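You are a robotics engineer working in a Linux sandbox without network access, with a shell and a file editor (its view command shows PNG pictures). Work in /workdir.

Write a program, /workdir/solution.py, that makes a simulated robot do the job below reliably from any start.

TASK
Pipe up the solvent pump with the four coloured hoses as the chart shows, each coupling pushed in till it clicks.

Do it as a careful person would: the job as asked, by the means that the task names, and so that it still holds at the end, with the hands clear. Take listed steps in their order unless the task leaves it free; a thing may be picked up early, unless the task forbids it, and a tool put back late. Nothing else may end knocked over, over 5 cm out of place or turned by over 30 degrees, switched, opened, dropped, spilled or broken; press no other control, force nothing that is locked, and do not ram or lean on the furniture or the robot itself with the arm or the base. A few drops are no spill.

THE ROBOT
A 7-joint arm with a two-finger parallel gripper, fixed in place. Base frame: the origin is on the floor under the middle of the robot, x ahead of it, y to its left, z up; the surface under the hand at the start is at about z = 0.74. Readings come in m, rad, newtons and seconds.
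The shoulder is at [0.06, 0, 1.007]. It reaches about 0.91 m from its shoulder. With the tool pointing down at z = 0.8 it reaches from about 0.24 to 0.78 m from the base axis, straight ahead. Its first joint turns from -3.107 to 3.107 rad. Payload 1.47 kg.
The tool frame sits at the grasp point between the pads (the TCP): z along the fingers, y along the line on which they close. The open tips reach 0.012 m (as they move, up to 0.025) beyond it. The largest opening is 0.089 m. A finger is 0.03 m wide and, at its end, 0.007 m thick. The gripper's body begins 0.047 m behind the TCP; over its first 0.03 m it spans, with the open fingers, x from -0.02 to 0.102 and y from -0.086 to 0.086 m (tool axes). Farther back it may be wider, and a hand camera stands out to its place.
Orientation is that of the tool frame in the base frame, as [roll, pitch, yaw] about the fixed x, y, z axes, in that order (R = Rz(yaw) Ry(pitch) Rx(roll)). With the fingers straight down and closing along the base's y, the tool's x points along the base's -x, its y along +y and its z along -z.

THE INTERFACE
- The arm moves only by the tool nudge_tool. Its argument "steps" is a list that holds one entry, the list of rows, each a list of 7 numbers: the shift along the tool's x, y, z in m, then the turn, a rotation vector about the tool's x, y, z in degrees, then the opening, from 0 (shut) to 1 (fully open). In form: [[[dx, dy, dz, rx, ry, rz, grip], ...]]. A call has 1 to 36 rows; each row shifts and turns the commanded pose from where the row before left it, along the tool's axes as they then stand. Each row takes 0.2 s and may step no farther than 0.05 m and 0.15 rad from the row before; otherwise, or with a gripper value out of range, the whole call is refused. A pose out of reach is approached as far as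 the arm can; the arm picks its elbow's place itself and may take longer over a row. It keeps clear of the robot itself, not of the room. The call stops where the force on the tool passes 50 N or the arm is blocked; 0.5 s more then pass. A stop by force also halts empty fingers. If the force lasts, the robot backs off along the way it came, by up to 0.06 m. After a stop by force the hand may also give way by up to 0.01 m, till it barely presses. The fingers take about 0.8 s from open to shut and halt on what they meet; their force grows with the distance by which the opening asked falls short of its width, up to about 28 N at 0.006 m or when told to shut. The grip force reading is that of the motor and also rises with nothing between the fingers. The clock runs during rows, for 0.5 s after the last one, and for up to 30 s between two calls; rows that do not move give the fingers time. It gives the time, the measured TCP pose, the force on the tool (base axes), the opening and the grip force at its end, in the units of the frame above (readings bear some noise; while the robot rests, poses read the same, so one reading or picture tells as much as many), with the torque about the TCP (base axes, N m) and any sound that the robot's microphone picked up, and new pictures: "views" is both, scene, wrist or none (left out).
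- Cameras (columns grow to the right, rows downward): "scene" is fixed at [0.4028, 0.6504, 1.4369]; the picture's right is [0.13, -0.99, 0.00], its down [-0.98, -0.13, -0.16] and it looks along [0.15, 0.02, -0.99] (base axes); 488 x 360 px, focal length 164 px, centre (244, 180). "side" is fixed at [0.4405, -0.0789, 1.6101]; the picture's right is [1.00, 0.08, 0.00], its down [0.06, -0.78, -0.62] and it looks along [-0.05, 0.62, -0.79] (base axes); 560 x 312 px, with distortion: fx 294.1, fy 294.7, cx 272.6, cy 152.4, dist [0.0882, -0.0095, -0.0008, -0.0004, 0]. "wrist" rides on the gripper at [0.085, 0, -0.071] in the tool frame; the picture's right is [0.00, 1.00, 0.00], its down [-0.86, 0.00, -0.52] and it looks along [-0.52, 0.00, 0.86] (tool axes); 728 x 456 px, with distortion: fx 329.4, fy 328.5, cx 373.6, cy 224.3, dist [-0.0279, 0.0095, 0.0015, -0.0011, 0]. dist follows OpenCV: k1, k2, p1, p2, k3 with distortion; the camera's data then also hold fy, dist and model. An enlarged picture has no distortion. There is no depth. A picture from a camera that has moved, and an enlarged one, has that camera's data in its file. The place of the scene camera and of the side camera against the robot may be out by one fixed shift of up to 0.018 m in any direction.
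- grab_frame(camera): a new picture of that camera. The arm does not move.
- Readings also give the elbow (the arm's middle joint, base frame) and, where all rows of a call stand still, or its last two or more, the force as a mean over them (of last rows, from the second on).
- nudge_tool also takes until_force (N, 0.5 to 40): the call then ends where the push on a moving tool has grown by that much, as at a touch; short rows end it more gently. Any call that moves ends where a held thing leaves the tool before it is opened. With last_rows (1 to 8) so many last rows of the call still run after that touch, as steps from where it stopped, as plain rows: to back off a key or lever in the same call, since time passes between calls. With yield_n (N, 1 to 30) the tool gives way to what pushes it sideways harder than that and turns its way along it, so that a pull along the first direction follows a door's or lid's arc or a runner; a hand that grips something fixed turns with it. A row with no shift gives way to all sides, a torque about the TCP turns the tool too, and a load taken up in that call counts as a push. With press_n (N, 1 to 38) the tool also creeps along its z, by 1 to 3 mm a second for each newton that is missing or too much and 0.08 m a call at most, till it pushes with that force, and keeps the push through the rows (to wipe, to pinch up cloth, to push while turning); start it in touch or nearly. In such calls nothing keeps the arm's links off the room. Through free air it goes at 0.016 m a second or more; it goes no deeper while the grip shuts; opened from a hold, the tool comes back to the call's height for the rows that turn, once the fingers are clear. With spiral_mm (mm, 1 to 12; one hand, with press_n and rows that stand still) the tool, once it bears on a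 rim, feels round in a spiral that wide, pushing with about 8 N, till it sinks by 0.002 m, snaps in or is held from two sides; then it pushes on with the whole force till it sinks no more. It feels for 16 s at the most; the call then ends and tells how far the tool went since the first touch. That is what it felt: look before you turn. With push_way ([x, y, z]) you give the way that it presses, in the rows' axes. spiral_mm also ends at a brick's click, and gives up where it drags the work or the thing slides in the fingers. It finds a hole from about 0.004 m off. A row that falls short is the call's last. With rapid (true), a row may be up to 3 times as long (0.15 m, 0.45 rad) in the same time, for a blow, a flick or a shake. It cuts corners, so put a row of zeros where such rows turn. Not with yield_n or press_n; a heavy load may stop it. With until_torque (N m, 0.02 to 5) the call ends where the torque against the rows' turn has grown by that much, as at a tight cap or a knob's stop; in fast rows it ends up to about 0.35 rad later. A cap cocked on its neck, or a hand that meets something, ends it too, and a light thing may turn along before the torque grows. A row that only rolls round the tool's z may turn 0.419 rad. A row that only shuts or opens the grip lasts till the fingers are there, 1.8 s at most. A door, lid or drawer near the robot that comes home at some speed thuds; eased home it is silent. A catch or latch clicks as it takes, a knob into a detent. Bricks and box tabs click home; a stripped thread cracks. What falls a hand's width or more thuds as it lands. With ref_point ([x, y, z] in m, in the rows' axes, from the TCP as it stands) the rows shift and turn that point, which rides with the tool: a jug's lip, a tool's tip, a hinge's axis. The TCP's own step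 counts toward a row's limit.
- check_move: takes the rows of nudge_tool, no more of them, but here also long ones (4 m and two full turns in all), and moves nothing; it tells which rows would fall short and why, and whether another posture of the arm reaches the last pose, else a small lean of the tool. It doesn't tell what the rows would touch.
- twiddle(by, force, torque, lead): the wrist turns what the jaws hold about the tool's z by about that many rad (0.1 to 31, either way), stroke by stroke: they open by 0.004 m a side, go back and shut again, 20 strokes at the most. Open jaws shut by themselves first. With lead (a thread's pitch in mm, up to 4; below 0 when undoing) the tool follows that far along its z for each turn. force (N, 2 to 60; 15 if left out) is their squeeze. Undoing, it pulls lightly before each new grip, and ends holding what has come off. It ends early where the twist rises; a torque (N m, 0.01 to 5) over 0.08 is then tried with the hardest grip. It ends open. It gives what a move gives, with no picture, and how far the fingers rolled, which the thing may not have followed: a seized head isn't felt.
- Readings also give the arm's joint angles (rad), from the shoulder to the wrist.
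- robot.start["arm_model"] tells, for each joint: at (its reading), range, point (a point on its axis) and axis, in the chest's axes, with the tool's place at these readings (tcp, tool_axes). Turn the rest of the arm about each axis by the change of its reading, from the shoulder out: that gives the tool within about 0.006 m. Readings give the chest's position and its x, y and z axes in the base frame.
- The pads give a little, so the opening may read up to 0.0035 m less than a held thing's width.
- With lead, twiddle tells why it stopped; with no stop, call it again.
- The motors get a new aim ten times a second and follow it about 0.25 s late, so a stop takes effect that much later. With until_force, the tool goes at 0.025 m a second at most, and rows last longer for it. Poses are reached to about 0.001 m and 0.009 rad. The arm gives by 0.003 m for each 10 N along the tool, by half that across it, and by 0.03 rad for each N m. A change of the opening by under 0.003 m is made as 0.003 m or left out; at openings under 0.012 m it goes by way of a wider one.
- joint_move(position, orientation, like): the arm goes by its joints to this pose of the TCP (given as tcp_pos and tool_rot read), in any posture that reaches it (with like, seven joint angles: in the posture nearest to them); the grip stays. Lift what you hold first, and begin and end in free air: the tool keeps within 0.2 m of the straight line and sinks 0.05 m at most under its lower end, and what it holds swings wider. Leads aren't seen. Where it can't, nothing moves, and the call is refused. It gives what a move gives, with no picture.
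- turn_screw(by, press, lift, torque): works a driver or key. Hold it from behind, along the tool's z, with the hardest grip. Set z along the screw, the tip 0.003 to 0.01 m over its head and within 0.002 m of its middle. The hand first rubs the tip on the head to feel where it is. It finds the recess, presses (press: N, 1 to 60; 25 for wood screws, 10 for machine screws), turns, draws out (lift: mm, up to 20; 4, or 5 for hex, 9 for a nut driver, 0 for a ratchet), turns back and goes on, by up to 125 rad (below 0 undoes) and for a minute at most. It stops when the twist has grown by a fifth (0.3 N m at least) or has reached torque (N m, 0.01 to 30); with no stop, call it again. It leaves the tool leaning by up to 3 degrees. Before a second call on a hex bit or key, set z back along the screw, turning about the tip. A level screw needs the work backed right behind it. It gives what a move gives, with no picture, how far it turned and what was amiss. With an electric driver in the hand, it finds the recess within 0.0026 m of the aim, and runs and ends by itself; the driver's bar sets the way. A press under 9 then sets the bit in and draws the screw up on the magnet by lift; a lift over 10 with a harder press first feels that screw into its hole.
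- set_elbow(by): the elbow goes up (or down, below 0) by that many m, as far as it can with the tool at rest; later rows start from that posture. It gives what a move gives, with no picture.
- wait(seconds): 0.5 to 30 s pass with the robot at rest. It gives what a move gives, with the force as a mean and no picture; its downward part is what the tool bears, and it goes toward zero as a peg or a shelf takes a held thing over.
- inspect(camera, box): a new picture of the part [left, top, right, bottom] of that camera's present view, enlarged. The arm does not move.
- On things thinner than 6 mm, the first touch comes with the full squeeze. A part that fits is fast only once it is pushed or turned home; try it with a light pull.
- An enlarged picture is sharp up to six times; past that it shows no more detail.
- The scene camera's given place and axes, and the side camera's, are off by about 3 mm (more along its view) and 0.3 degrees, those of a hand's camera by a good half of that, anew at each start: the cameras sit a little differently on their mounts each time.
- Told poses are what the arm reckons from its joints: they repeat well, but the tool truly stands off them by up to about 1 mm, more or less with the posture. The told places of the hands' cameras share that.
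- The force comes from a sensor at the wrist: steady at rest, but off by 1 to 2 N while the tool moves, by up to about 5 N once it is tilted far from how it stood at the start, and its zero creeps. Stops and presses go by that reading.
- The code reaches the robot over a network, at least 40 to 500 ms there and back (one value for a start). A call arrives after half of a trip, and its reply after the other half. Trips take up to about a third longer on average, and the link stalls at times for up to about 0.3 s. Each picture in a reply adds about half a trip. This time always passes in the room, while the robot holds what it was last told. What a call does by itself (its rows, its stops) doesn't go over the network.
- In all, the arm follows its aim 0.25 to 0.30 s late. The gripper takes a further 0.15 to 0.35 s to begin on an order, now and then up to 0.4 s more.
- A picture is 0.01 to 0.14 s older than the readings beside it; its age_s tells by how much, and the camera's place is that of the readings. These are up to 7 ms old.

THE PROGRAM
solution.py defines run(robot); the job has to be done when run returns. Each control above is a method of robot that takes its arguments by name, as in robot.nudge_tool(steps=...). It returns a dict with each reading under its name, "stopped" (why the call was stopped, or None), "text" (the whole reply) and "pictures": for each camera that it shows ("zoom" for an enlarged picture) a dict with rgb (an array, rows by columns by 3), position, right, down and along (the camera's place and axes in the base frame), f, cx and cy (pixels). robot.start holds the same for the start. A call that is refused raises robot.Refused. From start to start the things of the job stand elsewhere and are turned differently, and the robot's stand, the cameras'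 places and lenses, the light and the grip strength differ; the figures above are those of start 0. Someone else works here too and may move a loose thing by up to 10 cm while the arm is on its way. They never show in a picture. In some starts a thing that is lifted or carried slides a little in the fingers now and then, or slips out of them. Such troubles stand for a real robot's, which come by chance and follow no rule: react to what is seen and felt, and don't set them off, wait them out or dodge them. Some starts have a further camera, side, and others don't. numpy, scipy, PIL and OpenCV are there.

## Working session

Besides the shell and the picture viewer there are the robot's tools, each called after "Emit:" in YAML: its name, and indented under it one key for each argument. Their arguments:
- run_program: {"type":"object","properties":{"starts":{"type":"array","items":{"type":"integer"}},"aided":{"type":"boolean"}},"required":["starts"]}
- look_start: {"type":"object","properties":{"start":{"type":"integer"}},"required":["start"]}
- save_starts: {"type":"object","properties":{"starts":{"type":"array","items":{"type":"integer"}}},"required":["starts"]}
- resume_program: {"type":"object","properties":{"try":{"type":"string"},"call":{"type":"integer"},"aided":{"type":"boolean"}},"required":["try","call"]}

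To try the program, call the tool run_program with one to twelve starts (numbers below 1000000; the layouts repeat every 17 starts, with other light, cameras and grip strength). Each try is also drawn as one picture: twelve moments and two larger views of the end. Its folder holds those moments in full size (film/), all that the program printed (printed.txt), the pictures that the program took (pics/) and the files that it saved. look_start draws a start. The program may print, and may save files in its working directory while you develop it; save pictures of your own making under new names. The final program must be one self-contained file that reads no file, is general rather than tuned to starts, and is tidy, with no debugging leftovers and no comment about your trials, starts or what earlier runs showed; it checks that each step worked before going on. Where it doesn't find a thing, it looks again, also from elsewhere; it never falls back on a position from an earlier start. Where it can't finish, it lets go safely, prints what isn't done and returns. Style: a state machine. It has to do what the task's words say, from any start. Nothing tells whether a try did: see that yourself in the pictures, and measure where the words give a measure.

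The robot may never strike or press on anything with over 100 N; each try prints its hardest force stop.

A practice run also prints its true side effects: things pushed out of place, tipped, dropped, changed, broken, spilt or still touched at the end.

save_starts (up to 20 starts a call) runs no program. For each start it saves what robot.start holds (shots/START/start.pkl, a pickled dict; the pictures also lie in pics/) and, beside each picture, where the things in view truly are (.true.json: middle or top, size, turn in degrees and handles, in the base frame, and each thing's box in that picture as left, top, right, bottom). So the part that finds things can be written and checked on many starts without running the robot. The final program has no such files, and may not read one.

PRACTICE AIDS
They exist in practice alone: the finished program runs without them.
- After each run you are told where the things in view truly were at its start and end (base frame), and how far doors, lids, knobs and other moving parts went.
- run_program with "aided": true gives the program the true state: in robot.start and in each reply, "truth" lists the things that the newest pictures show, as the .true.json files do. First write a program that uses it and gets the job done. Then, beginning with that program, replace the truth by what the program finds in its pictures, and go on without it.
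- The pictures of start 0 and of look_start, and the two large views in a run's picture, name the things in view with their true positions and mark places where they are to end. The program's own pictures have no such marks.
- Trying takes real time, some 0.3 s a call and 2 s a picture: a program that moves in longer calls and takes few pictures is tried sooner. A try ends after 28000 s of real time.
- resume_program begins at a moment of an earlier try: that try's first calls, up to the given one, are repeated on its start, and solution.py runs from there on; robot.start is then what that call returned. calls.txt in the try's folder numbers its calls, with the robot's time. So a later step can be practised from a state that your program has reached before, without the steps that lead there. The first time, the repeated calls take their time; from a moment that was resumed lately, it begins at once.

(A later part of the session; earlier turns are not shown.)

```bash
cd /workdir && cat parts/p2a_ports.py parts/p2b_hoses.py
```

```text
# ---------------------------------------------------------------------------- the apparatus

PORT_NAMES = ["SOLVENT", "FILL", "DRAIN", "A IN", "A OUT", "B IN", "B OUT", "WASTE"]
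PORT_OFFSETS = np.array([0.225, 0.138, 0.086, 0.015, -0.037, -0.093, -0.145, -0.225])
TABLE = 0.74
PORT_HEIGHT = 0.030
RING_RADIUS, HOLE_RADIUS = 0.012, 0.00425


class Row:
    """The row of ports. Its own axes: into the face, to the left along it, and up from the table."""

    def __init__(self, x, y, table, heading):
        self.values = np.array([x, y, table, heading], float)
        self.origin, self.table, self.heading = self.values[:3], table, heading
        self.axes = turn(heading * UP)
        self.inward, self.left = self.axes[:, 0], self.axes[:, 1]

    def to_base(self, points):
        return self.origin + np.asarray(points) @ self.axes.T

    def to_row(self, points):
        return (points - self.origin) @ self.axes

    def port(self, index):
        return self.to_base([0.0, PORT_OFFSETS[index], PORT_HEIGHT])

    def port_of(self, coupling):
        """The port that this coupling sticks in, if any."""
        inward, left, height = self.to_row(coupling.middle)
        port = int(np.argmin(np.abs(PORT_OFFSETS - left)))
        if (inward > -0.024 and abs(PORT_OFFSETS[port] - left) < 0.006 and abs(height - PORT_HEIGHT) < 0.007
                and abs(wrap(coupling.heading - self.heading)) < 0.35):
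            return port
        return None


def find_rings(view):
    """Where bright rings with a dark hole show, taken to stand at the height of the ports."""
    grey = cv2.resize(cv2.GaussianBlur(view.grey, (0, 0), 0.6), None, fx=2, fy=2, interpolation=cv2.INTER_CUBIC)
    groups = []
    for level in np.geomspace(30, 230, 22):
        contours, tree = cv2.findContours((grey > level).astype(np.uint8), cv2.RETR_CCOMP, cv2.CHAIN_APPROX_NONE)
        for index, contour in enumerate(contours):
            if tree[0, index, 3] >= 0 or tree[0, index, 2] < 0 or not 30 < len(contour) < 900:
                continue
            hole = max((contours[k] for k in np.flatnonzero(tree[0, :, 3] == index)), key=cv2.contourArea)
            area, (middle, size, _) = cv2.contourArea(contour), cv2.fitEllipse(contour)
            pixel = np.array(middle) / 2 - 0.25
            if (not 0.93 < area / (np.pi * size[0] * size[1] / 4 + 1e-9) < 1.05
                    or not 0.015 < cv2.contourArea(hole) / area < 0.33
                    or np.linalg.norm(hole.mean(axis=(0, 1)) - middle) > 0.12 * max(size)
                    or view.rays(pixel)[0, 2] > -0.1):
                continue
            point = view.on_level(pixel, TABLE + PORT_HEIGHT)[0]
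            if 0.66 < max(size) / 4 * view.depth(point) / view.focal[0] / RING_RADIUS < 1.5:
                group = next((g for g in groups if np.linalg.norm(g[0] - point) < 0.008), None)
                if group is None:
                    groups.append([point])
                else:
                    group.append(point)
    return np.array([np.median(group, axis=0) for group in groups]).reshape(-1, 3)


def match_row(rings):
    """The row whose port spacing explains the rings clearly better than any other, or None."""
    tried = []
    for first, second in permutations(rings, 2):
        span = np.linalg.norm(first - second)
        left = (first - second) / span
        inward = np.cross(left, UP)
        if inward @ first < 0.2:
            continue
        for a, b in combinations(PORT_OFFSETS, 2):
            if abs(a - b - span) < 0.004 + 0.01 * span:
                middle = (first + second) / 2 - left * (a + b) / 2
                misses = np.linalg.norm(rings[:, None] - middle - np.outer(PORT_OFFSETS, left), axis=2).min(axis=0)
                tried.append((np.clip(1 - (misses / 0.006) ** 2, 0, 1).sum(), middle, np.arctan2(inward[1], inward[0])))
    score, middle, heading = max(tried, key=lambda item: item[0], default=(0, None, None))
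    rival = max((item[0] for item in tried if np.linalg.norm(item[1] - middle) > 0.02), default=0)
    return Row(middle[0], middle[1], TABLE, heading) if score > max(4.2, rival + 0.8) else None


def refine_row(row, views, ports, spread, reaches):
    """Fit the row to the rims of these ports' rings. Returns it and the best share of the rims that matched."""
    angles = np.linspace(0, 2 * np.pi, 20, endpoint=False)
    radial = np.tile(np.stack([0 * angles, np.cos(angles), np.sin(angles)], axis=1), (len(ports), 1))
    rims = RING_RADIUS * radial + np.repeat([[0, PORT_OFFSETS[port], PORT_HEIGHT] for port in ports], len(angles), 0)

    def outline(values, _):
        trial = Row(*values)
        outward = radial @ trial.axes.T
        return trial.to_base(rims), np.cross(trial.inward, outward), outward, np.ones(len(rims), bool)

    values, shares = fit_outline(outline, row.values, spread, [(view, view.grey) for view in views], reaches)
    return Row(*values), max(shares)


def table_white(view, row):
    """The camera's colour cast, from the bare table in front of the ports."""
    pixels = view.project(row.to_base(np.mgrid[-0.2:-0.03:0.005, -0.22:0.22:0.005, 0:1].reshape(3, -1).T))
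    pixels = pixels[sample(view.open, pixels, 0) > 0]
    colours = np.array([sample(view.rgb[..., k], pixels) for k in range(3)]).T + 1.0
    return np.median(colours / colours.mean(axis=1, keepdims=True), axis=0) if len(pixels) else 1.0


def read_chart(view, row):
    """Which two ports each colour joins. The chart's eight lines end in the order of the ports."""
    across, heights = np.arange(0.34, -0.34, -0.001), np.arange(0.17, 0.42, 0.001)
    wall = np.array(list(product([0.2], heights, across)))[:, [0, 2, 1]]
    pixels = view.project(row.to_base(wall)).reshape(len(heights), len(across), 2)
    masks = {colour: sample((view.mask(colour) * view.open).astype(np.float32), pixels) > 0.5 for colour in HUES}
    votes = Counter()
    for level in range(len(heights)):
        runs = []
        for colour, mask in masks.items():
            ends = np.flatnonzero(np.diff(np.r_[0, mask[level], 0])).reshape(-1, 2)
            runs += [(first, colour) for first, last in ends if 2 <= last - first <= 20]
        order = tuple(colour for _, colour in sorted(runs))
        if sorted(order) == sorted(2 * list(HUES)):
            votes[order] += 1
    order, count = (votes.most_common(1) or [(None, 0)])[0]
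    if count < 6 or count < 0.7 * sum(votes.values()):
        return None
    return {colour: [port for port in range(8) if order[port] == colour] for colour in HUES}

# ---------------------------------------------------------------------------- couplings and hoses

SLEEVE_RADIUS, NIPPLE_RADIUS, HOSE_RADIUS = 0.0078, 0.0036, 0.00245
CONE_BASE_RADIUS, CONE_END_RADIUS = 0.0045, 0.0034
CONE_END, SLEEVE_REAR, SLEEVE_FRONT, NIPPLE_END = -0.0228, -0.0124, 0.0116, 0.0225
CHAMFER = 0.0006
RESTING_HEIGHT = 0.0075
HOSE_LENGTH = 0.3

# weight, and places along and across a coupling where its colour is to be seen (or, below 0, is not)
COUPLING_PATTERN = [(0.6, list(product([-0.009, -0.003, 0.003, 0.009], [-0.005, 0.0, 0.005]))),
                    (0.4, [(-0.027, 0.0), (-0.030, 0.0), (-0.033, 0.0), (-0.036, 0.0)]),
                    (-0.3, [(-0.018, 0.0), (0.019, 0.0)]),
                    (-0.3, [(0.027, 0.0), (0.031, 0.0), (0.035, 0.0)]),
                    (-0.8, list(product([-0.008, 0.0, 0.008], [-0.011, 0.011])))]


class Coupling:
    """A coupling's middle and the way its nipple points."""

    def __init__(self, colour, values):
        self.colour, self.values = colour, np.array(values, float)
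        self.middle, self.heading, self.pitch = self.values[:3], wrap(values[3]), values[4]
        self.axis = heading_vector(self.heading, self.pitch)
        self.side = heading_vector(self.heading + np.pi / 2)

    def at(self, along, across=0.0):
        return self.middle + np.multiply.outer(along, self.axis) + np.multiply.outer(across, self.side)

    def balls(self):
        """Balls (middle, radius) that make up its body and the stub of hose behind it."""
        along, radii = np.array([(s, SLEEVE_RADIUS) for s in np.linspace(-0.007, 0.006, 4)]
                                + [(s, NIPPLE_RADIUS) for s in (-0.028, -0.022, -0.017, 0.015, 0.02)]).T
        return np.c_[self.at(along), radii]

    def in_line(self, view, points):
        """Which points that view sees in line with the sleeve."""
        rays = points - view.position
        rays /= np.linalg.norm(rays, axis=1, keepdims=True)
        gaps = np.cross(rays[:, None], self.at(np.linspace(-0.009, 0.009, 4)) - view.position)
        return np.linalg.norm(gaps, axis=2).min(axis=1) < SLEEVE_RADIUS + 0.003

    def outline(self, view, held):
        """The borders of its coloured parts as that view has them. In the fingers, its sides don't count."""
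        sight = view.position - self.middle
        ahead = sight @ self.axis
        near = sight - ahead * self.axis
        graze = np.arccos(SLEEVE_RADIUS / max(np.linalg.norm(near), 0.01))
        near /= np.linalg.norm(near)
        front, rear = ahead > SLEEVE_FRONT, ahead < SLEEVE_REAR
        arc = np.linspace(-1.0, 1.0, 7)
        flanks = np.pi + np.array([-1.0, -0.85, 0.85, 1.0])
        # place along the axis, radius, angles from the near side, way out along the axis (0: sideways), shown
        arcs = [(s, SLEEVE_RADIUS, [-graze, graze], 0, not held) for s in np.linspace(-0.0095, 0.009, 7)] + [
            (SLEEVE_FRONT - CHAMFER, SLEEVE_RADIUS, 0.9 * arc, 1, not front),
            (SLEEVE_FRONT, NIPPLE_RADIUS, 0.6 * arc, 1, front),
            (SLEEVE_FRONT, SLEEVE_RADIUS - CHAMFER, flanks, 1, front),
            (SLEEVE_REAR + CHAMFER / 2, SLEEVE_RADIUS - CHAMFER / 2, arc, -1, not rear),
            (SLEEVE_REAR, CONE_BASE_RADIUS, (1.3 if held else 0.8) * arc, -1, rear),
            (SLEEVE_REAR, SLEEVE_RADIUS - CHAMFER, flanks, -1, rear),
            (CONE_END, HOSE_RADIUS if rear else CONE_END_RADIUS, (1.0 if held else 0.4) * arc[::2], 1, True)]
        along, radius, angle, way, shown = np.array([(s, r, a, w, k) for s, r, angles, w, k in arcs for a in angles]).T
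        radial = np.outer(np.cos(angle), near) + np.outer(np.sin(angle), np.cross(self.axis, near))
        sideways = (way == 0)[:, None]
        return (self.at(along) + radius[:, None] * radial, np.where(sideways, self.axis, np.cross(self.axis, radial)),
                np.where(sideways, radial, np.outer(way, self.axis)), shown > 0)

    def refined(self, views, spread, reaches, held=False):
        """The coupling fitted to these views, and the share of its outline that matched in each."""
        values, shares = fit_outline(lambda trial, view: Coupling(self.colour, trial).outline(view, held), self.values,
                                     spread, [(view, view.tint(self.colour)) for view in views], reaches)
        return Coupling(self.colour, values), shares

    def likeness(self, views):
        """1 where the views show sleeve, white gap and hose in their places, with nothing beside or ahead."""
        score = 0.0
        for weight, places in COUPLING_PATTERN:
            points = self.at(*np.array(places).T)
            hits = seen = 0.0
            for view in views:
                pixels = view.project(points)
                shown = sample(view.open, pixels, 0)
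                hits += shown @ sample(view.mask(self.colour), pixels, 0)
                seen += shown.sum()
            score += weight * (hits + 0.3) / (seen + 1.0)
        return score


class Scene:
    """What several views agree on within a box (in the row's axes): the couplings, and points along each hose."""

    def __init__(self, row, views, low, high):
        self.row, self.views = row, views
        grid = np.mgrid[tuple(slice(a, b, 0.0025) for a, b in zip(low, high))]
        points = row.to_base(grid.reshape(3, -1).T)
        coloured = [np.any([view.mask(colour) for colour in HUES], axis=0).astype(np.uint8) for view in views]
        for view, mask in zip(views, coloured):
            bare = view.open * (1 - cv2.dilate(mask, np.ones((3, 3), np.uint8)))
            points = points[sample(bare, view.project(points), 0) == 0]
        pixels = [view.project(points) for view in views]
        shown = [sample(view.open, p, 0) > 0 for view, p in zip(views, pixels)]
        self.couplings, self.hoses = [], {}
        for colour in HUES:
            hits, girth = [], np.inf
            for view, other, p, seen in zip(views, coloured, pixels, shown):
                own = view.mask(colour).astype(np.uint8)
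                mended = cv2.morphologyEx(own, cv2.MORPH_CLOSE, np.ones((7, 7), np.uint8)) * other
                size = sample(cv2.distanceTransform(mended, cv2.DIST_L2, 5), p) - 0.4
                hidden = (sample(other, p, 0) > 0) & (sample(mended, p, 0) == 0)
                hits.append(seen & (sample(own.astype(np.float32), p) > 0.3))
                girth = np.where(seen & ~hidden, np.minimum(girth, size * view.depth(points) / view.focal[0]), girth)
            filled = (np.sum(hits, axis=0) >= np.clip(np.sum(shown, axis=0), 2, 3)) & (girth > 0.0)
            hose, hits = points[filled], np.array(hits)[:, filled]
            for coupling in self.find_couplings(colour, hose, girth[filled]):
                hits &= ~np.array([coupling.in_line(view, hose) for view in views])
                self.couplings.append(coupling)
            self.hoses[colour] = self.trace(colour, hose[hits.sum(axis=0) >= 2])

    def find_couplings(self, colour, points, girth):
        """Try the places where the hose's colour is as thick as a sleeve."""
        views = [view.only(colour) for view in self.views]
        local = self.row.to_row(points)
        girth = np.where((local[:, 0] < 0.04) & (local[:, 2] > 0.006) & (local[:, 2] < 0.05), girth, 0)
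        found = []
        for _ in range(5):
            if not len(girth) or girth.max() < 0.0035:
                break
            around = np.linalg.norm(points - points[np.argmax(girth)], axis=1)
            middle = points[(around < 0.014) & (girth > 0.7 * girth.max())].mean(axis=0)
            girth = np.where(around < 0.018, 0, girth)
            trials = [max((Coupling(colour, [*(middle + shift * heading_vector(heading)), heading, 0.0])
                           for heading in np.radians(np.arange(first, first + 60, 10)) for shift in (-0.004, 0, 0.004)),
                          key=lambda trial: trial.likeness(views)) for first in range(0, 360, 60)]
            fits = []
            for trial in sorted(trials, key=lambda trial: -trial.likeness(views))[:2]:
                coupling, shares = trial.refined(views, [0.005, 0.005, 0.005, 0.3, 0.2], (0.004, 0.003, 0.002))
                seated = self.row.port_of(coupling) is not None
                fits.append((coupling.likeness(views) + 0.5 * np.sort(shares)[-2:].mean() + 0.3 * seated, coupling))
            found.append(max(fits, key=lambda item: item[0]))
        best = []
        for quality, coupling in sorted(found, key=lambda item: -item[0]):
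            if quality > 0.95 and all(np.linalg.norm(coupling.middle - other.middle) > 0.014 for other in best):
                best.append(coupling)
        return best[:2]

    def trace(self, colour, points):
        """Thin the space that a hose fills down to points along its middle, 5 mm or so apart."""
        tree, free, middles = cKDTree(points * [1, 1, 0.4]), np.ones(len(points), bool), np.zeros((0, 3))
        crowds = tree.query_ball_point(tree.data, 0.0045)
        for index in np.argsort([-len(crowd) for crowd in crowds]):
            if free[index] and len(crowds[index]) > 2:
                free[crowds[index]] = False
                middles = np.vstack([middles, points[crowds[index]].mean(axis=0)])
        steps = 0.001 * np.mgrid[-3:4, -3:4, -8:9:2].reshape(3, -1).T
        near = (middles[:, None] + steps).reshape(-1, 3)
        score = sum(sample(cv2.GaussianBlur(view.mask(colour).astype(np.float32), (0, 0), 1.5), view.project(near))
                    for view in self.views)
        weights = (np.exp(8 * score) * (near[:, 2] > self.row.table + 0.001)).reshape(len(middles), len(steps))
        return middles + weights @ steps / (weights.sum(axis=1, keepdims=True) + 1e-9)

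    def obstacles(self, coupling=None, colour=None):
        """Balls on all hoses and couplings, but for that coupling and the hose of that colour."""
        return np.vstack([np.c_[points, np.full(len(points), HOSE_RADIUS)]
                          for own, points in self.hoses.items() if own != colour]
                         + [other.balls() for other in self.couplings if other is not coupling])

    def shows(self, colour, port):
        """Whether a sleeve of that colour stands in front of the port."""
        points = self.row.port(port) - np.outer([0.006, 0.012, 0.018], self.row.inward)
        views = [view.only(colour) for view in self.views]
        shown = np.array([sample(view.open, view.project(points), 0) > 0 for view in views])
        hits = np.array([sample(view.mask(colour), view.project(points), 0) for view in views])
        return hits[shown].sum() >= 0.75 * shown.sum()

    def lies_under(self, colour, other):
        """Whether the other hose cuts this one in two, in more than one view."""
        votes = 0
        for view in self.views:
            _, pieces = cv2.connectedComponents(view.mask(colour).astype(np.uint8))
            touching = (pieces > 0) & (cv2.dilate(view.mask(other).astype(np.uint8), np.ones((5, 5), np.uint8)) > 0)
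            pixels = np.argwhere(touching & (np.bincount(pieces.ravel())[pieces] > 12))
            pairs = pixels[cKDTree(pixels).query_pairs(14, output_type="ndarray")]
            votes += np.any(pieces[pairs[:, 0, 0], pairs[:, 0, 1]] != pieces[pairs[:, 1, 0], pairs[:, 1, 1]])
        return votes >= 2


def length_along(trace, start):
    """How far along the hose each point of its trace lies from the start; hidden stretches are bridged."""
    points = np.vstack([start, trace])
    steps = np.linalg.norm(points[:, None] - points, axis=2)
    return dijkstra(np.where(steps < 0.012, steps, np.where(steps < 0.04, 1.4 * steps, 0)), indices=0)[1:]
```

```bash
cd /workdir && cat parts/p3_arm.py parts/p3b_room.py parts/p3c_plan.py
```

```text
# ---------------------------------------------------------------------------- the arm

FULL_OPENING = 0.0887


class Kinematics:
    """The arm's chain, for choosing a posture that keeps every joint off its limits."""

    def __init__(self, start):
        model = start["arm_model"]
        chest, axes = np.array(start["chest position"]), np.array(start["chest axes"])
        self.zero = np.array(model["at"])
        self.low, self.high = np.array(model["range"]).T
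        self.points = chest + np.array(model["point"]) @ axes
        self.axes = np.array(model["axis"]) @ axes
        self.axes /= np.linalg.norm(self.axes, axis=1, keepdims=True)
        self.tcp = chest + np.array(model["tcp"]) @ axes
        self.tool = Rotation.from_matrix((np.array(model["tool_axes"]) @ axes).T).as_matrix()

    def forward(self, joints):
        """The tool's position and axes, and the Jacobian."""
        turns = Rotation.from_rotvec(self.axes * (joints - self.zero)[:, None]).as_matrix()
        rot, shift, points, axes = np.eye(3), np.zeros(3), [], []
        for point, axis, own in zip(self.points, self.axes, turns):
            points.append(rot @ point + shift)
            axes.append(rot @ axis)
            rot = rot @ own
            shift = points[-1] - rot @ point
        position, axes = rot @ self.tcp + shift, np.array(axes)
        return position, rot @ self.tool, np.vstack([np.cross(axes, position - np.array(points)).T, axes.T])

    def solve(self, joints, position, rot, rounds=30):
        """Joint angles near the given ones that reach the pose, limits aside; None if out of reach."""
        joints = joints.copy()
        for _ in range(rounds):
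            at, axes, jacobian = self.forward(joints)
            error = np.r_[position - at, turn_between(axes, rot)]
            if np.abs(error).max() < 5e-4:
                return joints
            step = jacobian.T @ np.linalg.solve(jacobian @ jacobian.T + 1e-4 * np.eye(6), error)
            joints += step * min(1.0, 0.4 / np.abs(step).max())
        return None

    def margin(self, joints, poses):
        """The least distance from a joint limit while the tool goes through the poses."""
        least = np.minimum(joints - self.low, self.high - joints).min()
        for (p0, r0), (p1, r1) in zip(poses, poses[1:]):
            swing = turn_between(r0, r1)
            count = int(max(np.linalg.norm(p1 - p0) / 0.08, np.linalg.norm(swing) / 0.5)) + 1
            for share in np.arange(1, count + 1) / count:
                joints = self.solve(joints, p0 + share * (p1 - p0), turn(share * swing) @ r0, 12)
                if joints is None:
                    return -np.inf
                least = min(least, np.minimum(joints - self.low, self.high - joints).min())
        return least

    def postures(self, position, rot):
        """Postures that reach the pose, from the elbow upright to the elbow swung out."""
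        bearing = np.arctan2(position[1], position[0] - self.points[0][0])
        for lean, swing in [(0.2, 0.0), (0.4, 0.7), (0.7, 1.0), (1.0, 1.2), (1.3, 1.3)]:
            for side in (1, -1) if swing else (1,):
                seed = np.array([bearing + side * swing, lean, -side * swing * 1.4, 2.0, side * lean * swing, 0.9, 0.0])
                seed[6] = wrap(np.dot(turn_between(self.forward(seed)[1], rot), rot[:, 2]))
                joints = self.solve(seed, position, rot)
                if joints is not None:
                    joints[6] = wrap(joints[6])
                    yield joints

    def best_posture(self, poses, present=None):
        """(margin, joints) for going through the poses; the present posture is kept if it has room."""
        best = (-np.inf, None)
        if present is not None:
            best = (self.margin(present, poses), present)
        for joints in self.postures(*poses[0]):
            if best[0] > 0.2:
                break
            margin = self.margin(joints, poses)
            if margin > best[0]:
                best = (margin, joints)
        return best


class Arm:
    """Moves the tool to poses in the base frame and keeps the latest readings."""

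    def __init__(self, robot):
        self.robot = robot
        self.chain = Kinematics(robot.start)
        self.heard = ""
        self.take(robot.start)
        self.aim, self.aim_rot = self.position, self.rot
        self.grip = min(1.0, self.opening / FULL_OPENING)

    def take(self, reply):
        self.reply = reply
        self.position = np.array(reply["tcp_pos"], float)
        self.rot = Rotation.from_euler("xyz", reply["tool_rot"]).as_matrix()
        self.force = np.array(reply.get("mean force", reply["wrist_force"]), float)
        self.opening = float(reply["opening"])
        self.joints = np.array(reply["joint angles"], float)
        self.heard += str(reply.get("heard") or "")

    def move(self, *poses, opening=None, step=0.04, rest=0, loaded=False, **options):
        """Go in straight lines through the poses (position, axes). True if the last one was reached.

        With loaded, the tool is expected to give way, and its aim is not reset to where it stands.
        """
        if opening is not None:
            self.grip = float(np.clip(opening / FULL_OPENING, 0.0, 1.0))
        rows, position, rot = [], self.aim, self.aim_rot
        for goal, goal_rot in poses:
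            swing = turn_between(rot, goal_rot)
            count = int(max(np.linalg.norm(goal - position) / step, np.linalg.norm(swing) / 0.13)) + 1
            for _ in range(count):
                rows.append([*(rot.T @ (goal - position) / count), *np.degrees(rot.T @ swing / count), self.grip])
                rot = turn(swing / count) @ rot
            position, rot = np.array(goal, float), goal_rot
        rows += [[0.0] * 6 + [self.grip]] * rest
        for first in range(0, len(rows), 36):
            self.take(self.robot.nudge_tool(steps=[np.array(rows[first:first + 36]).tolist()], **options))
            if self.reply["stopped"]:
                break
        self.aim, self.aim_rot = position, rot
        astray = (np.linalg.norm(self.position - position) > 0.003
                  or np.linalg.norm(turn_between(self.rot, rot)) > 0.025)
        if self.reply["stopped"] or (astray and not loaded):
            self.aim, self.aim_rot = self.position, self.rot
            return False
        return True

    def set_opening(self, opening, loaded=False):
        self.move(opening=opening, rest=3, loaded=loaded)

    def change_posture(self, joints):
        """Go by the joints to that posture, in steps short enough for the tool's way to be known."""
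        start = self.joints
        count = int(np.abs(joints - start)[:6].max() / 1.2) + 1
        for share in np.arange(1, count + 1) / count:
            like = start + share * (joints - start)
            position, rot, _ = self.chain.forward(like)
            try:
                self.take(self.robot.joint_move(position=position.tolist(), like=like.tolist(),
                                                orientation=Rotation.from_matrix(rot).as_euler("xyz").tolist()))
            except self.robot.Refused:
                return False
            self.aim, self.aim_rot = self.position, self.rot
            if self.reply["stopped"]:
                return False
        return True

# ---------------------------------------------------------------------------- room for the hand

TIP = 0.025
FINGER_HALF_WIDTH = 0.015
# how far a finger stands out beyond its pad, by height above the fingertip
FINGER_HEIGHTS, FINGER_BULGE = [0.0, 0.016, 0.017, 0.045, 0.065], [0.008, 0.008, 0.013, 0.018, 0.036]
# the port blocks, the pump and the two bottles, as boxes in the row's axes
APPARATUS = np.array([[[0.0, -0.26, -0.1], [0.052, 0.26, 0.068]], [[0.11, -0.19, -0.1], [0.3, 0.19, 0.115]],
                      [[0.098, -0.27, -0.1], [0.3, -0.19, 0.17]], [[0.098, 0.19, -0.1], [0.3, 0.27, 0.17]]])


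def finger_corners(opening, side):
    """Corners of one finger and its linkage, in tool axes."""
    tip = 0.012 + (TIP - 0.012) * np.sqrt(max(0.0, 1 - (opening / FULL_OPENING) ** 2))
    return np.array([[x, side * (opening / 2 + y), tip - height] for height, bulge in zip(FINGER_HEIGHTS, FINGER_BULGE)
                     for x in (-FINGER_HALF_WIDTH, FINGER_HALF_WIDTH) for y in (0.0, bulge)])


def finger_room(position, rot, opening, balls):
    """The gap between the balls and all that the fingers sweep in coming down and closing.

    The fingers come down by feel, so they may graze what lies under their tips.
    """
    x, y, z = ((balls[:, :3] - position) @ rot).T
    width = opening / 2 + np.interp(TIP - z + 0.5 * balls[:, 3], FINGER_HEIGHTS, FINGER_BULGE)
    gaps = np.array([np.abs(x) - FINGER_HALF_WIDTH, np.abs(y) - width, z - TIP + 0.002])
    outside = np.linalg.norm(np.maximum(gaps, 0), axis=0) + np.minimum(gaps.max(axis=0), 0)
    return (outside - balls[:, 3]).min(initial=0.02)


def apparatus_room(row, position, rot, opening):
    """The gap between the hand and the apparatus."""
    body = np.vstack([box_corners([-0.02, -0.07, -0.047], [0.02, 0.07, -0.047]),
                      box_corners([0.102, -0.025, -0.047], [0.102, 0.025, -0.047])])
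    corners = np.vstack([finger_corners(opening, 1), finger_corners(opening, -1), body])
    points = row.to_row(position + corners @ rot.T)
    return min(np.maximum(low - points, points - high).max(axis=1).min() for low, high in APPARATUS)
# ---------------------------------------------------------------------------- where to take hold

HOLD = np.array([-0.007, 0.0, 0.0185])  # where a coupling's middle is to sit, in tool axes
HOSE_OPENING = 0.02
CARRY_HEIGHT, TRAVEL_HEIGHT = 0.08, 0.27


def heading_of(rot):
    return np.arctan2(rot[1, 1], rot[0, 1]) - np.pi / 2


def at_height(row, point, height):
    return np.array([point[0], point[1], row.table + height])


def sleeve_grasp(scene, coupling, seen):
    """(room, pose, opening) for the sleeve of the scene's coupling, now seen there.

    The grip is deep and the opening wide where they can be; a shallow grip passes over a hose on the table.
    """
    row, balls = scene.row, scene.obstacles(coupling)
    offsets = balls[:, :3] - coupling.middle
    own = (offsets @ coupling.axis < CONE_END) & (np.linalg.norm(np.cross(offsets, coupling.axis), axis=1) < 0.005)
    balls = balls[(np.linalg.norm(offsets, axis=1) < 0.08) & ~own]
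    grasps = []
    for tilt in {np.clip(seen.pitch, -0.4, 0.3), np.clip(0.0, seen.pitch - 0.03, seen.pitch + 0.2)}:
        rot = hand(seen.heading, tilt)
        for shallow, opening in product((0.0, 0.002, 0.004), (0.032, 0.027, 0.022)):
            position = seen.middle - rot @ (HOLD + [0, 0, shallow])
            lowest = (position + finger_corners(2 * SLEEVE_RADIUS, 1) @ rot.T)[:, 2].min()
            position = position + max(0.0, row.table + 0.0007 - lowest) * UP
            room = min(finger_room(position, rot, opening, balls), apparatus_room(row, position, rot, opening))
            merit = min(room, 0.003) + 0.1 * opening - 0.3 * shallow - 0.01 * abs(tilt - seen.pitch)
            grasps.append((merit, room, (position, rot), opening))
    return max(grasps, key=lambda grasp: grasp[0])[1:]


def hose_grasps(scene, colour):
    """For straight, level stretches of the hose: (room, index among its points, pose)."""
    row, trace, others = scene.row, scene.hoses[colour], scene.obstacles(colour=colour)
    for index, point in enumerate(trace):
        near = trace[np.linalg.norm(trace - point, axis=1) < 0.017]
        if len(near) < 4:
            continue
        middle = near.mean(axis=0)
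        _, spreads, (way, _, _) = np.linalg.svd(near - middle)
        if spreads[1] > 0.35 * spreads[0] or abs(way[2]) > 0.5:
            continue
        middle += way * (way @ (point - middle))
        strands = trace[(np.linalg.norm(np.cross(trace - middle, way), axis=1) > 0.009)
                        & (np.abs((trace - middle) @ way) < FINGER_HALF_WIDTH)]
        balls = np.vstack([others, np.c_[strands, np.full(len(strands), HOSE_RADIUS)]])
        balls = balls[np.linalg.norm(balls[:, :3] - middle, axis=1) < 0.08]
        position = at_height(row, middle, max(0.0, middle[2] - row.table - 0.007) + TIP)
        for sign in (1, -1):
            rot = hand(np.arctan2(sign * way[1], sign * way[0]))
            room = min(finger_room(position - 0.002 * UP, rot, HOSE_OPENING, balls),
                       apparatus_room(row, position, rot, HOSE_OPENING))
            if room > 0:
                yield room, index, (position, rot)


def clearance(scene, points, coupling=None, colour=None):
    """How far, seen from above, the points lie from the ports and from all else but that coupling and hose."""
    balls = scene.obstacles(coupling, colour)
    gaps = cKDTree(np.vstack([balls[:, :2], [0, 0]])).query(points[..., :2])[0]
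    return np.minimum(gaps, -scene.row.to_row(points)[..., 0] - 0.01)


def free_place(scene, known, coupling, grip, tether, least_shift):
    """(position, swing): where to bring the grip so that the coupling comes to lie clear, and how to turn it.

    known is that coupling in the scene; tether is (point, reach) if the hose's other end is plugged in.
    """
    row = scene.row
    places = row.to_base(np.mgrid[-0.21:-0.04:0.01, -0.27:0.271:0.01, 0:1].reshape(3, -1).T)
    shifts = np.linalg.norm((places - grip)[:, :2], axis=1)
    effort = 8 * shifts + 10 * (shifts < least_shift)
    if tether is not None:
        effort += 100 * np.maximum(np.linalg.norm(places - tether[0], axis=1) - tether[1], 0)
    footprint = coupling.at(*np.array(list(product([-0.022, -0.007, 0.008, 0.02], [-0.012, 0.0, 0.012]))).T)
    footprint = np.vstack([footprint, np.linspace(coupling.middle, grip, 4)]) - grip
    choices = []
    for swing in np.radians([0, -25, 25, -50, 50]):
        gaps = clearance(scene, places[:, None] + footprint @ turn(swing * UP).T, known, coupling.colour)
        cost = (effort + 0.4 * abs(swing) + 0.3 * abs(wrap(coupling.heading + swing - row.heading))
                - 3 * np.minimum(gaps[:, :12].min(axis=1) / 0.025, 1) - np.minimum(gaps[:, 12:].min(axis=1) / 0.015, 1))
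        choices.append((cost.min(), places[np.argmin(cost)], swing))
    return min(choices, key=lambda choice: choice[0])[1:]


def plan_pull(scene, coupling, anchor, troubles):
    """Poses that take the hose just behind a hemmed-in coupling and lay the coupling in the clear, or None."""
    row = scene.row
    lengths = length_along(scene.hoses[coupling.colour], coupling.at(CONE_END))
    grasps = [(abs(lengths[index] - 0.03) / 0.03 - min(room, 0.008) / 0.004 + 3 * troubles(pose[0])
               + 0.2 * abs(wrap(heading_of(pose[1]) - row.heading)), lengths[index], pose)
              for room, index, pose in hose_grasps(scene, coupling.colour) if lengths[index] < 0.2]
    if not grasps:
        return None
    _, length, (position, rot) = min(grasps, key=lambda grasp: grasp[0])
    tether = None if anchor is None else (anchor, HOSE_LENGTH - length - 0.04)
    place, swing = free_place(scene, coupling, coupling, position, tether, 0.025)
    back = (position - coupling.middle) * [1, 1, 0]
    drawn = position + 0.025 * back / np.linalg.norm(back) + 0.012 * UP
    if apparatus_room(row, drawn, rot, 0.005) < 0.002:
        drawn = position + 0.012 * UP
    height, end_rot = CARRY_HEIGHT + 0.3 * length, turn(swing * UP) @ rot
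    path = [(drawn, rot), (at_height(row, drawn, height), rot), (place + height * UP, end_rot)]
    if tether is not None:
        reach = max(tether[1], np.linalg.norm(position - anchor))
        path = [(anchor + (point - anchor) * min(1.0, reach / np.linalg.norm(point - anchor)), axes)
                for point, axes in path]
    return [(position, rot)] + path + [(place + (TIP + 0.004) * UP, end_rot)]


def plan_fetch(scene, source, colour, troubles):
    """Poses that lift a loose hose by its bend, as source shows it, and lay it out before the ports, or None."""
    row, trace = scene.row, source.hoses[colour]
    local = row.to_row(trace)
    grasps = [(60 * (local[index, 0] - 2 * local[index, 2]) - min(room, 0.008) / 0.004 + 3 * troubles(pose[0]), pose)
              for room, index, pose in hose_grasps(source, colour)]
    if not grasps:
        return None
    position, rot = min(grasps, key=lambda grasp: grasp[0])[1]
    places = np.mgrid[-0.09:-0.045:0.01, -0.22:0.221:0.01, 0:1].reshape(3, -1).T
    ends = np.array(list(product([-0.025, -0.01, 0.01], [-0.05, -0.035, 0.035, 0.05], [0.0])))
    gaps = np.minimum(clearance(scene, row.to_base(places[:, None] + ends), colour=colour), 0.03)
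    inward, left, _ = places[np.argmax(gaps.mean(axis=1) + gaps.min(axis=1) - 0.02 * np.abs(places[:, 1]))]
    across = hand(row.heading + np.copysign(np.pi / 2, wrap(heading_of(rot) - row.heading)))
    start = row.to_row(position)
    hanging = 0.3 if start[0] > 0 else 0.24
    path = [(position + 0.02 * UP, rot), (row.to_base([start[0] - 0.03 * (start[0] < 0), start[1], hanging]), rot),
            (row.to_base([min(start[0] - 0.03, -0.1), start[1], hanging]), rot)]
    laying = [(0.0, hanging), (0.0, 0.2), (-0.05, 0.17), (-0.11, 0.11), (-0.135, 0.06), (-0.14, TIP + 0.004)]
    return [(position, rot)] + path + [(row.to_base([inward + back, left, height]), across) for back, height in laying]
```

```bash
cd /workdir && cat dev.py build.sh sm.py ms.sh x_res.py t4.py lib.py; nproc; free -g; ls runs
```

```text
# ======================= development shim (not part of the final program)
import pickle, time as _time
np.set_printoptions(suppress=True, linewidth=220, precision=4)
_TRUTH = {}
class _Spy:
    def __init__(self, robot):
        self._r = robot; self.start = robot.start; self.Refused = robot.Refused; self.n = 0
    def __getattr__(self, name):
        f = getattr(self._r, name)
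        def g(**k):
            r = f(**k); self.n += 1
            if r.get('truth') and r.get('pictures'): _TRUTH['t'] = r['truth']
            if r.get('stopped'): print('      call', self.n, name, 'stopped:', r['stopped'][:60], r.get('wrist_force'), file=log)
            if r.get('heard') and r['heard'] != 'snap': print('      call', self.n, 'heard', r['heard'], file=log)
            return r
        return g
def _cmp(c):
    T = [t for t in _TRUTH.get('t', []) if t['name'] == c.colour + ' coupling']
    if not T: return ''
    t = min(T, key=lambda t: np.linalg.norm(c.middle - t['centre']))
    return f"err {((c.middle-t['centre'])*1000).round(1)} h {np.degrees(wrap(c.heading-np.radians(t['yaw']+90))):.1f} p {np.degrees(c.pitch):.1f} tilt {t['tilt']}"
def _desc(j, c):
    return f"{c.colour}{(j.row.to_row(c.middle)*1000).round().astype(int).tolist()}h{np.degrees(wrap(c.heading-j.row.heading)):.0f}p{np.degrees(c.pitch):.0f}"
def _draw(sc, res=0.0015):
    W, H = int(.86/res), int(.47/res); im = np.full((H, W, 3), 235, np.uint8)
    px = lambda P: (lambda L: np.c_[(0.43-L[:, 1])/res, (0.14-L[:, 0])/res].astype(int))(sc.row.to_row(np.reshape(P, (-1, 3))))
    col = {'red': (0, 0, 220), 'green': (0, 150, 0), 'blue': (220, 60, 0), 'yellow': (0, 180, 220)}
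    cv2.line(im, (int(.17/res), int(.14/res)), (int(.69/res), int(.14/res)), (0, 0, 0), 1)
    for k in range(8): cv2.circle(im, tuple(px(sc.row.port(k))[0].tolist()), 3, (0, 0, 0), -1)
    for c, P in sc.hoses.items():
        for q, p in zip(px(P), P): cv2.circle(im, tuple(q.tolist()), 1 + int(p[2]-sc.row.table > .008), col[c], -1)
    for c in sc.couplings:
        a, b, d = [tuple(q.tolist()) for q in px(c.at(np.array([-.008, .008, .0225])))]
        cv2.line(im, a, b, col[c.colour], int(.013/res)); cv2.line(im, a, d, (0, 0, 0), 1)
    return im
_FITS = []; _MOVES = []
_ref = Coupling.refined
def _refined(self, *a, **k):
    r = _ref(self, *a, **k); _FITS.append(r); return r
Coupling.refined = _refined
_take = Arm.take
def _took(self, reply):
    _take(self, reply); _MOVES.append((self.position, self.force))
Arm.take = _took
def _save(j, n):
    d = {k: v for k, v in vars(j).items() if k in ('offset', 'white', 'chart', 'lookouts', 'plugged', 'rounds', 'failures', 'mishaps', 'colour', 'port', 'held', 'socket', 'lowest', 'attempts', 'path')}
    d['row'] = j.row.values; d['target'] = j.target and (j.target.colour, j.target.values)
    _SAVED[n] = pickle.loads(pickle.dumps(d)); pickle.dump(_SAVED, open('states.pkl', 'wb'))
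_SAVED = {}
def run(robot):
    global log
    log = open('log.txt', 'w')
    spy = _Spy(robot)
    if 'DEV_START' in globals():
        s0 = pickle.load(open(f'/workdir/shots/{DEV_START % 17}/start.pkl', 'rb')); spy.start = {**s0, **{k: v for k, v in robot.start.items() if k != 'pictures'}}
    j = Job(spy); state = j.find_ports; t0 = _time.time()
    if 'DEV_START' in globals():
        j.first_view = View(robot.grab_frame(camera='wrist')['pictures']['wrist'])
    if 'DEV_BEGIN' in globals(): state = DEV_BEGIN(j)
    while state is not None:
        name = state.__name__; n0 = spy.n; _FITS.clear(); _MOVES.clear()
        state = state(); a = j.arm; nxt = state and state.__name__
        s = f"[{spy.n} t{a.reply['time']:.0f} r{_time.time()-t0:.0f}] {name}: "
        try:
            _save(j, spy.n)
            if name in ('find_ports', 'calibrate'): s += f"{j.row.values} off {(j.offset*1000).round(1)}"
            if name == 'study_chart': s += str(j.chart)
            if name == 'survey':
                s += f"#{j.rounds} " + ' '.join(_desc(j, c) for k in HUES for c in j.loose(k)) + f" | in {sorted(j.plugged)}"
                cv2.imwrite(f'scene{j.rounds:02d}.png', _draw(j.scene))
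                pickle.dump((j.row.values, j.offset, j.white, j.plugged, spy.n), open(f'scene{j.rounds:02d}.pkl', 'wb'))
            if name == 'choose' and nxt != 'finish': s += ' '.join(f"{o[2][0]}{'' if o[4] is None else o[4]}{o[1].__name__.split('_')[-1][:2]}:{o[0]:.1f}" for o in j.options)
            if name == 'next_option': s += f"{nxt} {j.colour} {j.target and _desc(j, j.target)} {j.port}"
            if name == 'grasp': s += f"{_cmp(_FITS[-1][0])} sh {np.round(_FITS[0][1], 2)} open {a.opening} z {(a.position[2]-j.row.table)*1000:.1f} held {j.held and ((j.held[0]*1000).round(1), round(float(j.held[1]), 2))} -> {nxt}"
            if name == 'carry': s += f"open {a.opening} F {a.force} -> {nxt}"
            if name == 'align': s += f"{_cmp(j.in_hand(*j.held))} sh {[round(float(f[1][0]), 2) for f in _FITS]} held {(j.held[0]*1000).round(1)} -> {nxt}"
            if name in ('push', 'shove'):
                k = 0 if name == 'push' else max(0, len(_MOVES) - 14)
                P = np.array([m[0] for m in _MOVES[k:]]); F = np.array([m[1] for m in _MOVES[k:]]); P = (P - P[0]) @ j.row.axes * 1000; F = -(F - F[0]) @ j.row.axes
                s += f"{a.heard!r} " + ' '.join(f"{p[0]-3:.1f}/{f[0]:.0f}({f[1]:.0f},{f[2]:.0f})" for p, f in zip(P[1:], F[1:])) + f" off {P[-2,1:].round(1)} -> {nxt}"
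            if name == 'take_hose': s += f"open {a.opening} z {(a.position[2] - j.row.table) * 1000:.1f} path {[(j.row.to_row(p) * 1000).round().astype(int).tolist() for p, _ in j.path]} -> {nxt}"
        except Exception as e: s += ' DEV ' + repr(e)
        if name not in ('let_go', 'withdraw', 'prepare_pull') and not (name == 'carry' and nxt == 'align'): print(s, file=log, flush=True)
def _restore(j, D, n):
    S = pickle.load(open(f'/workdir/runs/{D}/states.pkl', 'rb')); d = dict(S[max(k for k in S if k <= n)])
    j.row = Row(*d.pop('row')); t = d.pop('target'); j.target = t and Coupling(*t); vars(j).update(d)
#!/bin/bash
cd /workdir
python3 - "$@" <<'P'
import glob,sys
t='\n\n\n'.join(open(f).read().strip('\n') for f in sorted(glob.glob('parts/p*.py')))+'\n'
if 'final' not in sys.argv: t+=open('dev.py').read()
for a in sys.argv[1:]:
    if a.endswith('.py'): t+=open(a).read()
open('solution.py','w').write(t)
compile(t,'solution.py','exec')
print(t.count('\n'),'lines')
P
# compact summary: python3 sm.py run_dir [first_round last_round]
import sys,re
for D in [a for a in sys.argv[1:] if not a.isdigit()]:
    R=[int(a) for a in sys.argv[1:] if a.isdigit()] or [0,99]
    print('==',D); line=''; k=0
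    for l in open(D+'/log.txt'):
        l=l.rstrip()
        m=re.match(r'\[(\d+) t\d+ r\d+\] (\w+): (.*)',l)
        if not m:
            if 'heard' in l: line+=' <'+l.split('heard')[1].strip()+'>'
            elif 'stopped' in l:
                f=eval(l[l.rindex('['):]); n=sum(x*x for x in f)**.5
                if n>2.5 or 'changed' not in l: line+=f" !{l.split()[1]}:{n:.0f}N"+('' if 'changed' in l else '('+l.split('stopped:')[1][17:50]+')')
            continue
        n,name,rest=m.groups(); nxt=rest.split('-> ')[-1]
        if name=='survey':
            if line and R[0]<=k<=R[1]: print(line)
            k=int(rest.split()[0][1:]); line=f"#{k}@{n}"
        elif name=='next_option':
            p=rest.split(); line+=f" {p[0].split('_')[-1]} {p[2] if p[2]!='None' else p[1]}"+(f">{p[3]}" if p[3]!='None' else '')
        elif name=='grasp':
            z=re.search(r'open (\S+) z (\S+)',rest); line+=(f" z{z[2]}" if z else '')+('' if nxt=='carry' else ' FAIL '+rest[rest.find('sh'):rest.find(' z ')])
        elif name=='carry': line+=' carry->'+nxt
        elif name=='align':
            p=re.search(r' p (\S+)',rest); line+=(f" p{p[1]}" if p else ' al')+('' if nxt=='push' else ' ALIGNFAIL')
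        elif name in('push','shove'):
            T=re.findall(r'(-?[\d.]+)/(-?\d+)',rest); line+=f" {'OK' if 'snap' in rest else 'no'}{max(int(f) for d,f in T)}N"+('' if 'snap' in rest else f"d{max(float(d) for d,f in T)}")
        elif name=='take_hose':
            m=re.search(r'open (\S+) z (\S+) path (.*) ->',rest); P=eval(m[3]); line+=f" o{float(m[1])*1000:.1f} z{m[2]} {P[0]}>{P[-1][:2]}".replace(', ',',')+('' if nxt=='move_hose' else ' MISS')
        elif name in('put_down','finish'): line+=' '+name
    if R[0]<=k<=R[1]: print(line)
#!/bin/bash
# montage of scenes: ms.sh run first last [cols]
python3 - "$@" <<'P'
from mont import *
import glob
D=sys.argv[1]; F=sorted(glob.glob(f'runs/{D}/scene*.png'))[int(sys.argv[2])-1:int(sys.argv[3])]
mont([cv2.imread(f)[55:290,40:540] for f in F],int(sys.argv[4]) if len(sys.argv)>4 else 5,'v/a.png',0.7,[f[-6:-4] for f in F])
P
def DEV_BEGIN(j):
    rv,off,white,plugged,n=pickle.load(open('/workdir/runs/011_start1/scene15.pkl','rb'))
    j.row,j.offset,j.white,j.plugged=Row(*rv),off,white,{0,2,6,7}
    j.chart={'red': [6, 7], 'yellow': [2, 5], 'green': [1, 4], 'blue': [0, 3]}
    j.lookouts=[j.within_reach(*l) for l in LOOKOUTS]
    j.colour,j.port='yellow',5; j.held=(np.array([-.0063,0,.0182]),0.004); j.target=j.in_hand(*j.held); j.arm.grip=0.0; j.lowest=.77
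    return j.align
DEV_START=1
MOST_ROUNDS=3
# offline replay of surveys: python3 t4.py run k...
from lib import *
import time,re
def views_of(D,k,nv=int(os.environ.get('NV',5))):
    rv,off,white,plugged,n=pickle.load(open(f'{D}/scene{k:02d}.pkl','rb'))[:5]
    W=[f for f in sorted(glob.glob(D+'/pics/*wrist.png'),key=lambda f:int(os.path.basename(f).split('_')[0]))]
    calls=[l.split() for l in open(D+'/calls.txt')]
    cnt=1+sum(1 for c in calls if c and c[0].isdigit() and int(c[0])<=n and c[3]=='grab_frame')
    W=W[cnt-nv:cnt]
    V=[]
    for f in W:
        p=load(f); v=View(p,off,white)
        R=np.array([-0.8556*v.axes[1]-0.5176*v.axes[2],v.axes[0],-0.5176*v.axes[1]+0.8556*v.axes[2]]).T
        P=p['position']-R@[.085,0,-.07]
        for side in (1,-1):
            c=finger_corners(.0887,side)*[1.05,1,1]
            for a in range(0,len(c)-4,4): v.hide(P+c[a:a+8]@R.T)
        V.append(v)
    return Row(*rv),V
def desc(row,c): return f"{c.colour}{(row.to_row(c.middle)*1000).round().astype(int).tolist()}h{np.degrees(wrap(c.heading-row.heading)):.0f}p{np.degrees(c.pitch):.0f}"
if __name__=='__main__':
    D=sys.argv[1]; ims=[]
    for k in map(int,sys.argv[2:]):
        row,V=views_of(D,k); t=time.time()
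        sc=Scene(row,V,(-.33,-.42,.0025),(.04,.42,.07))
        print(k,round(time.time()-t,1),{c:len(p) for c,p in sc.hoses.items()})
        for c in sc.couplings:
            r=sleeve_grasp(sc,c,c)
            print('  ',desc(row,c),'room',round(r[0]*1000,1),r[2],'z',round((r[1][0][2]-c.middle[2])*1000,1))
        ims+=[draw_scene(sc,res=.0012),V[1].rgb[:300,:,::-1].clip(0,255).astype(np.uint8)]
    mont(ims,2,'v/a.png')
import glob,pickle,json,sys
from itertools import product,permutations,combinations
from scipy.ndimage import map_coordinates,gaussian_filter1d
import os
for _f in sorted(glob.glob(os.path.dirname(os.path.abspath(__file__))+'/parts/p[0-3]*.py')): exec(compile(open(_f).read(),_f,'exec'))
from tools import load
from mont import mont
np.set_printoptions(suppress=True,linewidth=200)
def start(s): return pickle.load(open(f'/workdir/shots/{s}/start.pkl','rb'))
def R_of(r): return Rotation.from_euler('xyz',r['tool_rot']).as_matrix()
def hide_fingers(v,P,R,opening):
    tip=0.012+0.0135*np.sqrt(max(0,1-(opening/0.0887)**2))
    for s in (1,-1):
        for lo,hi in [((-.017,-.001,-.02),(.017,.010,tip+.001)),((-.017,-.001,-.047),(.017,.018,tip-.015)),((-.017,-.001,-.05),(.017,.04,tip-.035))]:
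            c=box_corners(lo,hi)+[0,opening/2,0]
            v.hide(P+(c*[1,s,1])@R.T)
def survey(s):
    O,yaw,log=pickle.load(open(f'/workdir/runs/009_start{s}/log.pkl','rb'))
    offs=[camera_offset(View(p),P,R,.0888) for p,t,P,R in log]
    off=np.median([o for o in offs if o is not None],0)
    V=[]
    for p,t,P,R in log:
        v=View(p,off); hide_fingers(v,P,R,.0888); V.append(v)
    return V,log,offs
def white_of(v,row):
    g=np.mgrid[-0.2:-0.03:0.005,-0.22:0.22:0.005,0:1].reshape(3,-1).T
    px=v.project(row.to_base(g)); ok=sample(v.open,px,0)>0
    c=np.array([sample(v.rgb[...,k],px[ok]) for k in range(3)]).T
    w=np.median(c/c.mean(1,keepdims=True),0); return w
def draw_scene(sc,truth=None,res=0.001):
    W,H=int(.86/res),int(.47/res); im=np.full((H,W,3),235,np.uint8)
    px=lambda P:(lambda L:np.c_[(0.43-L[:,1])/res,(0.14-L[:,0])/res].astype(int))(sc.row.to_row(np.reshape(P,(-1,3))))
    col={'red':(0,0,220),'green':(0,150,0),'blue':(220,60,0),'yellow':(0,180,220)}
    cv2.line(im,(int(.18/res),int(.14/res)),(int(.68/res),int(.14/res)),(0,0,0),1)
    for k in range(8): cv2.circle(im,tuple(px(sc.row.port(k))[0]),4,(0,0,0),-1)
    for c,P in sc.hoses.items():
        for q,p in zip(px(P),P): cv2.circle(im,tuple(q),2,col[c],-1 if p[2]-sc.row.table<.006 else 1)
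    for c in sc.couplings:
        a,b,d=px(c.at(np.array([-.012,.012,.0225]))); cv2.line(im,tuple(a),tuple(b),col[c.colour],int(.012/res)); cv2.line(im,tuple(a),tuple(d),(0,0,0),2)
    return im
def compare(cs,truth):
    out=[]
    for t in truth:
        if 'coupling' not in t['name']: continue
        own=[c for c in cs if c.colour in t['name']]
        c=min(own,key=lambda c:np.linalg.norm(c.middle-t['centre']),default=None)
        if c is None or np.linalg.norm(c.middle-t['centre'])>.015: out.append(f"MISS {t['name']} {t['centre']}"); continue
        out.append(f"{c.colour} {((c.middle-t['centre'])*1000).round(1)} h {np.degrees(wrap(c.heading-np.radians(t['yaw']+90))):.1f} p {np.degrees(c.pitch):.1f} tilt {t['tilt']} q {getattr(c,'quality',0):.2f}")
    return out
2
               total        used        free      shared  buff/cache   available
Mem:               3           0           3           0           0           3
Swap:              0           0           0
002_start1
003_start1
004_start1
005_start1
006_start1
008_start6
009_start10
009_start15
009_start2
009_start3
009_start6
009_start9
010_start5
011_start1
011_start5
011_start7
012_start1
013_start0
013_start10
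013_start15
013_start2
013_start6
013_start9
```

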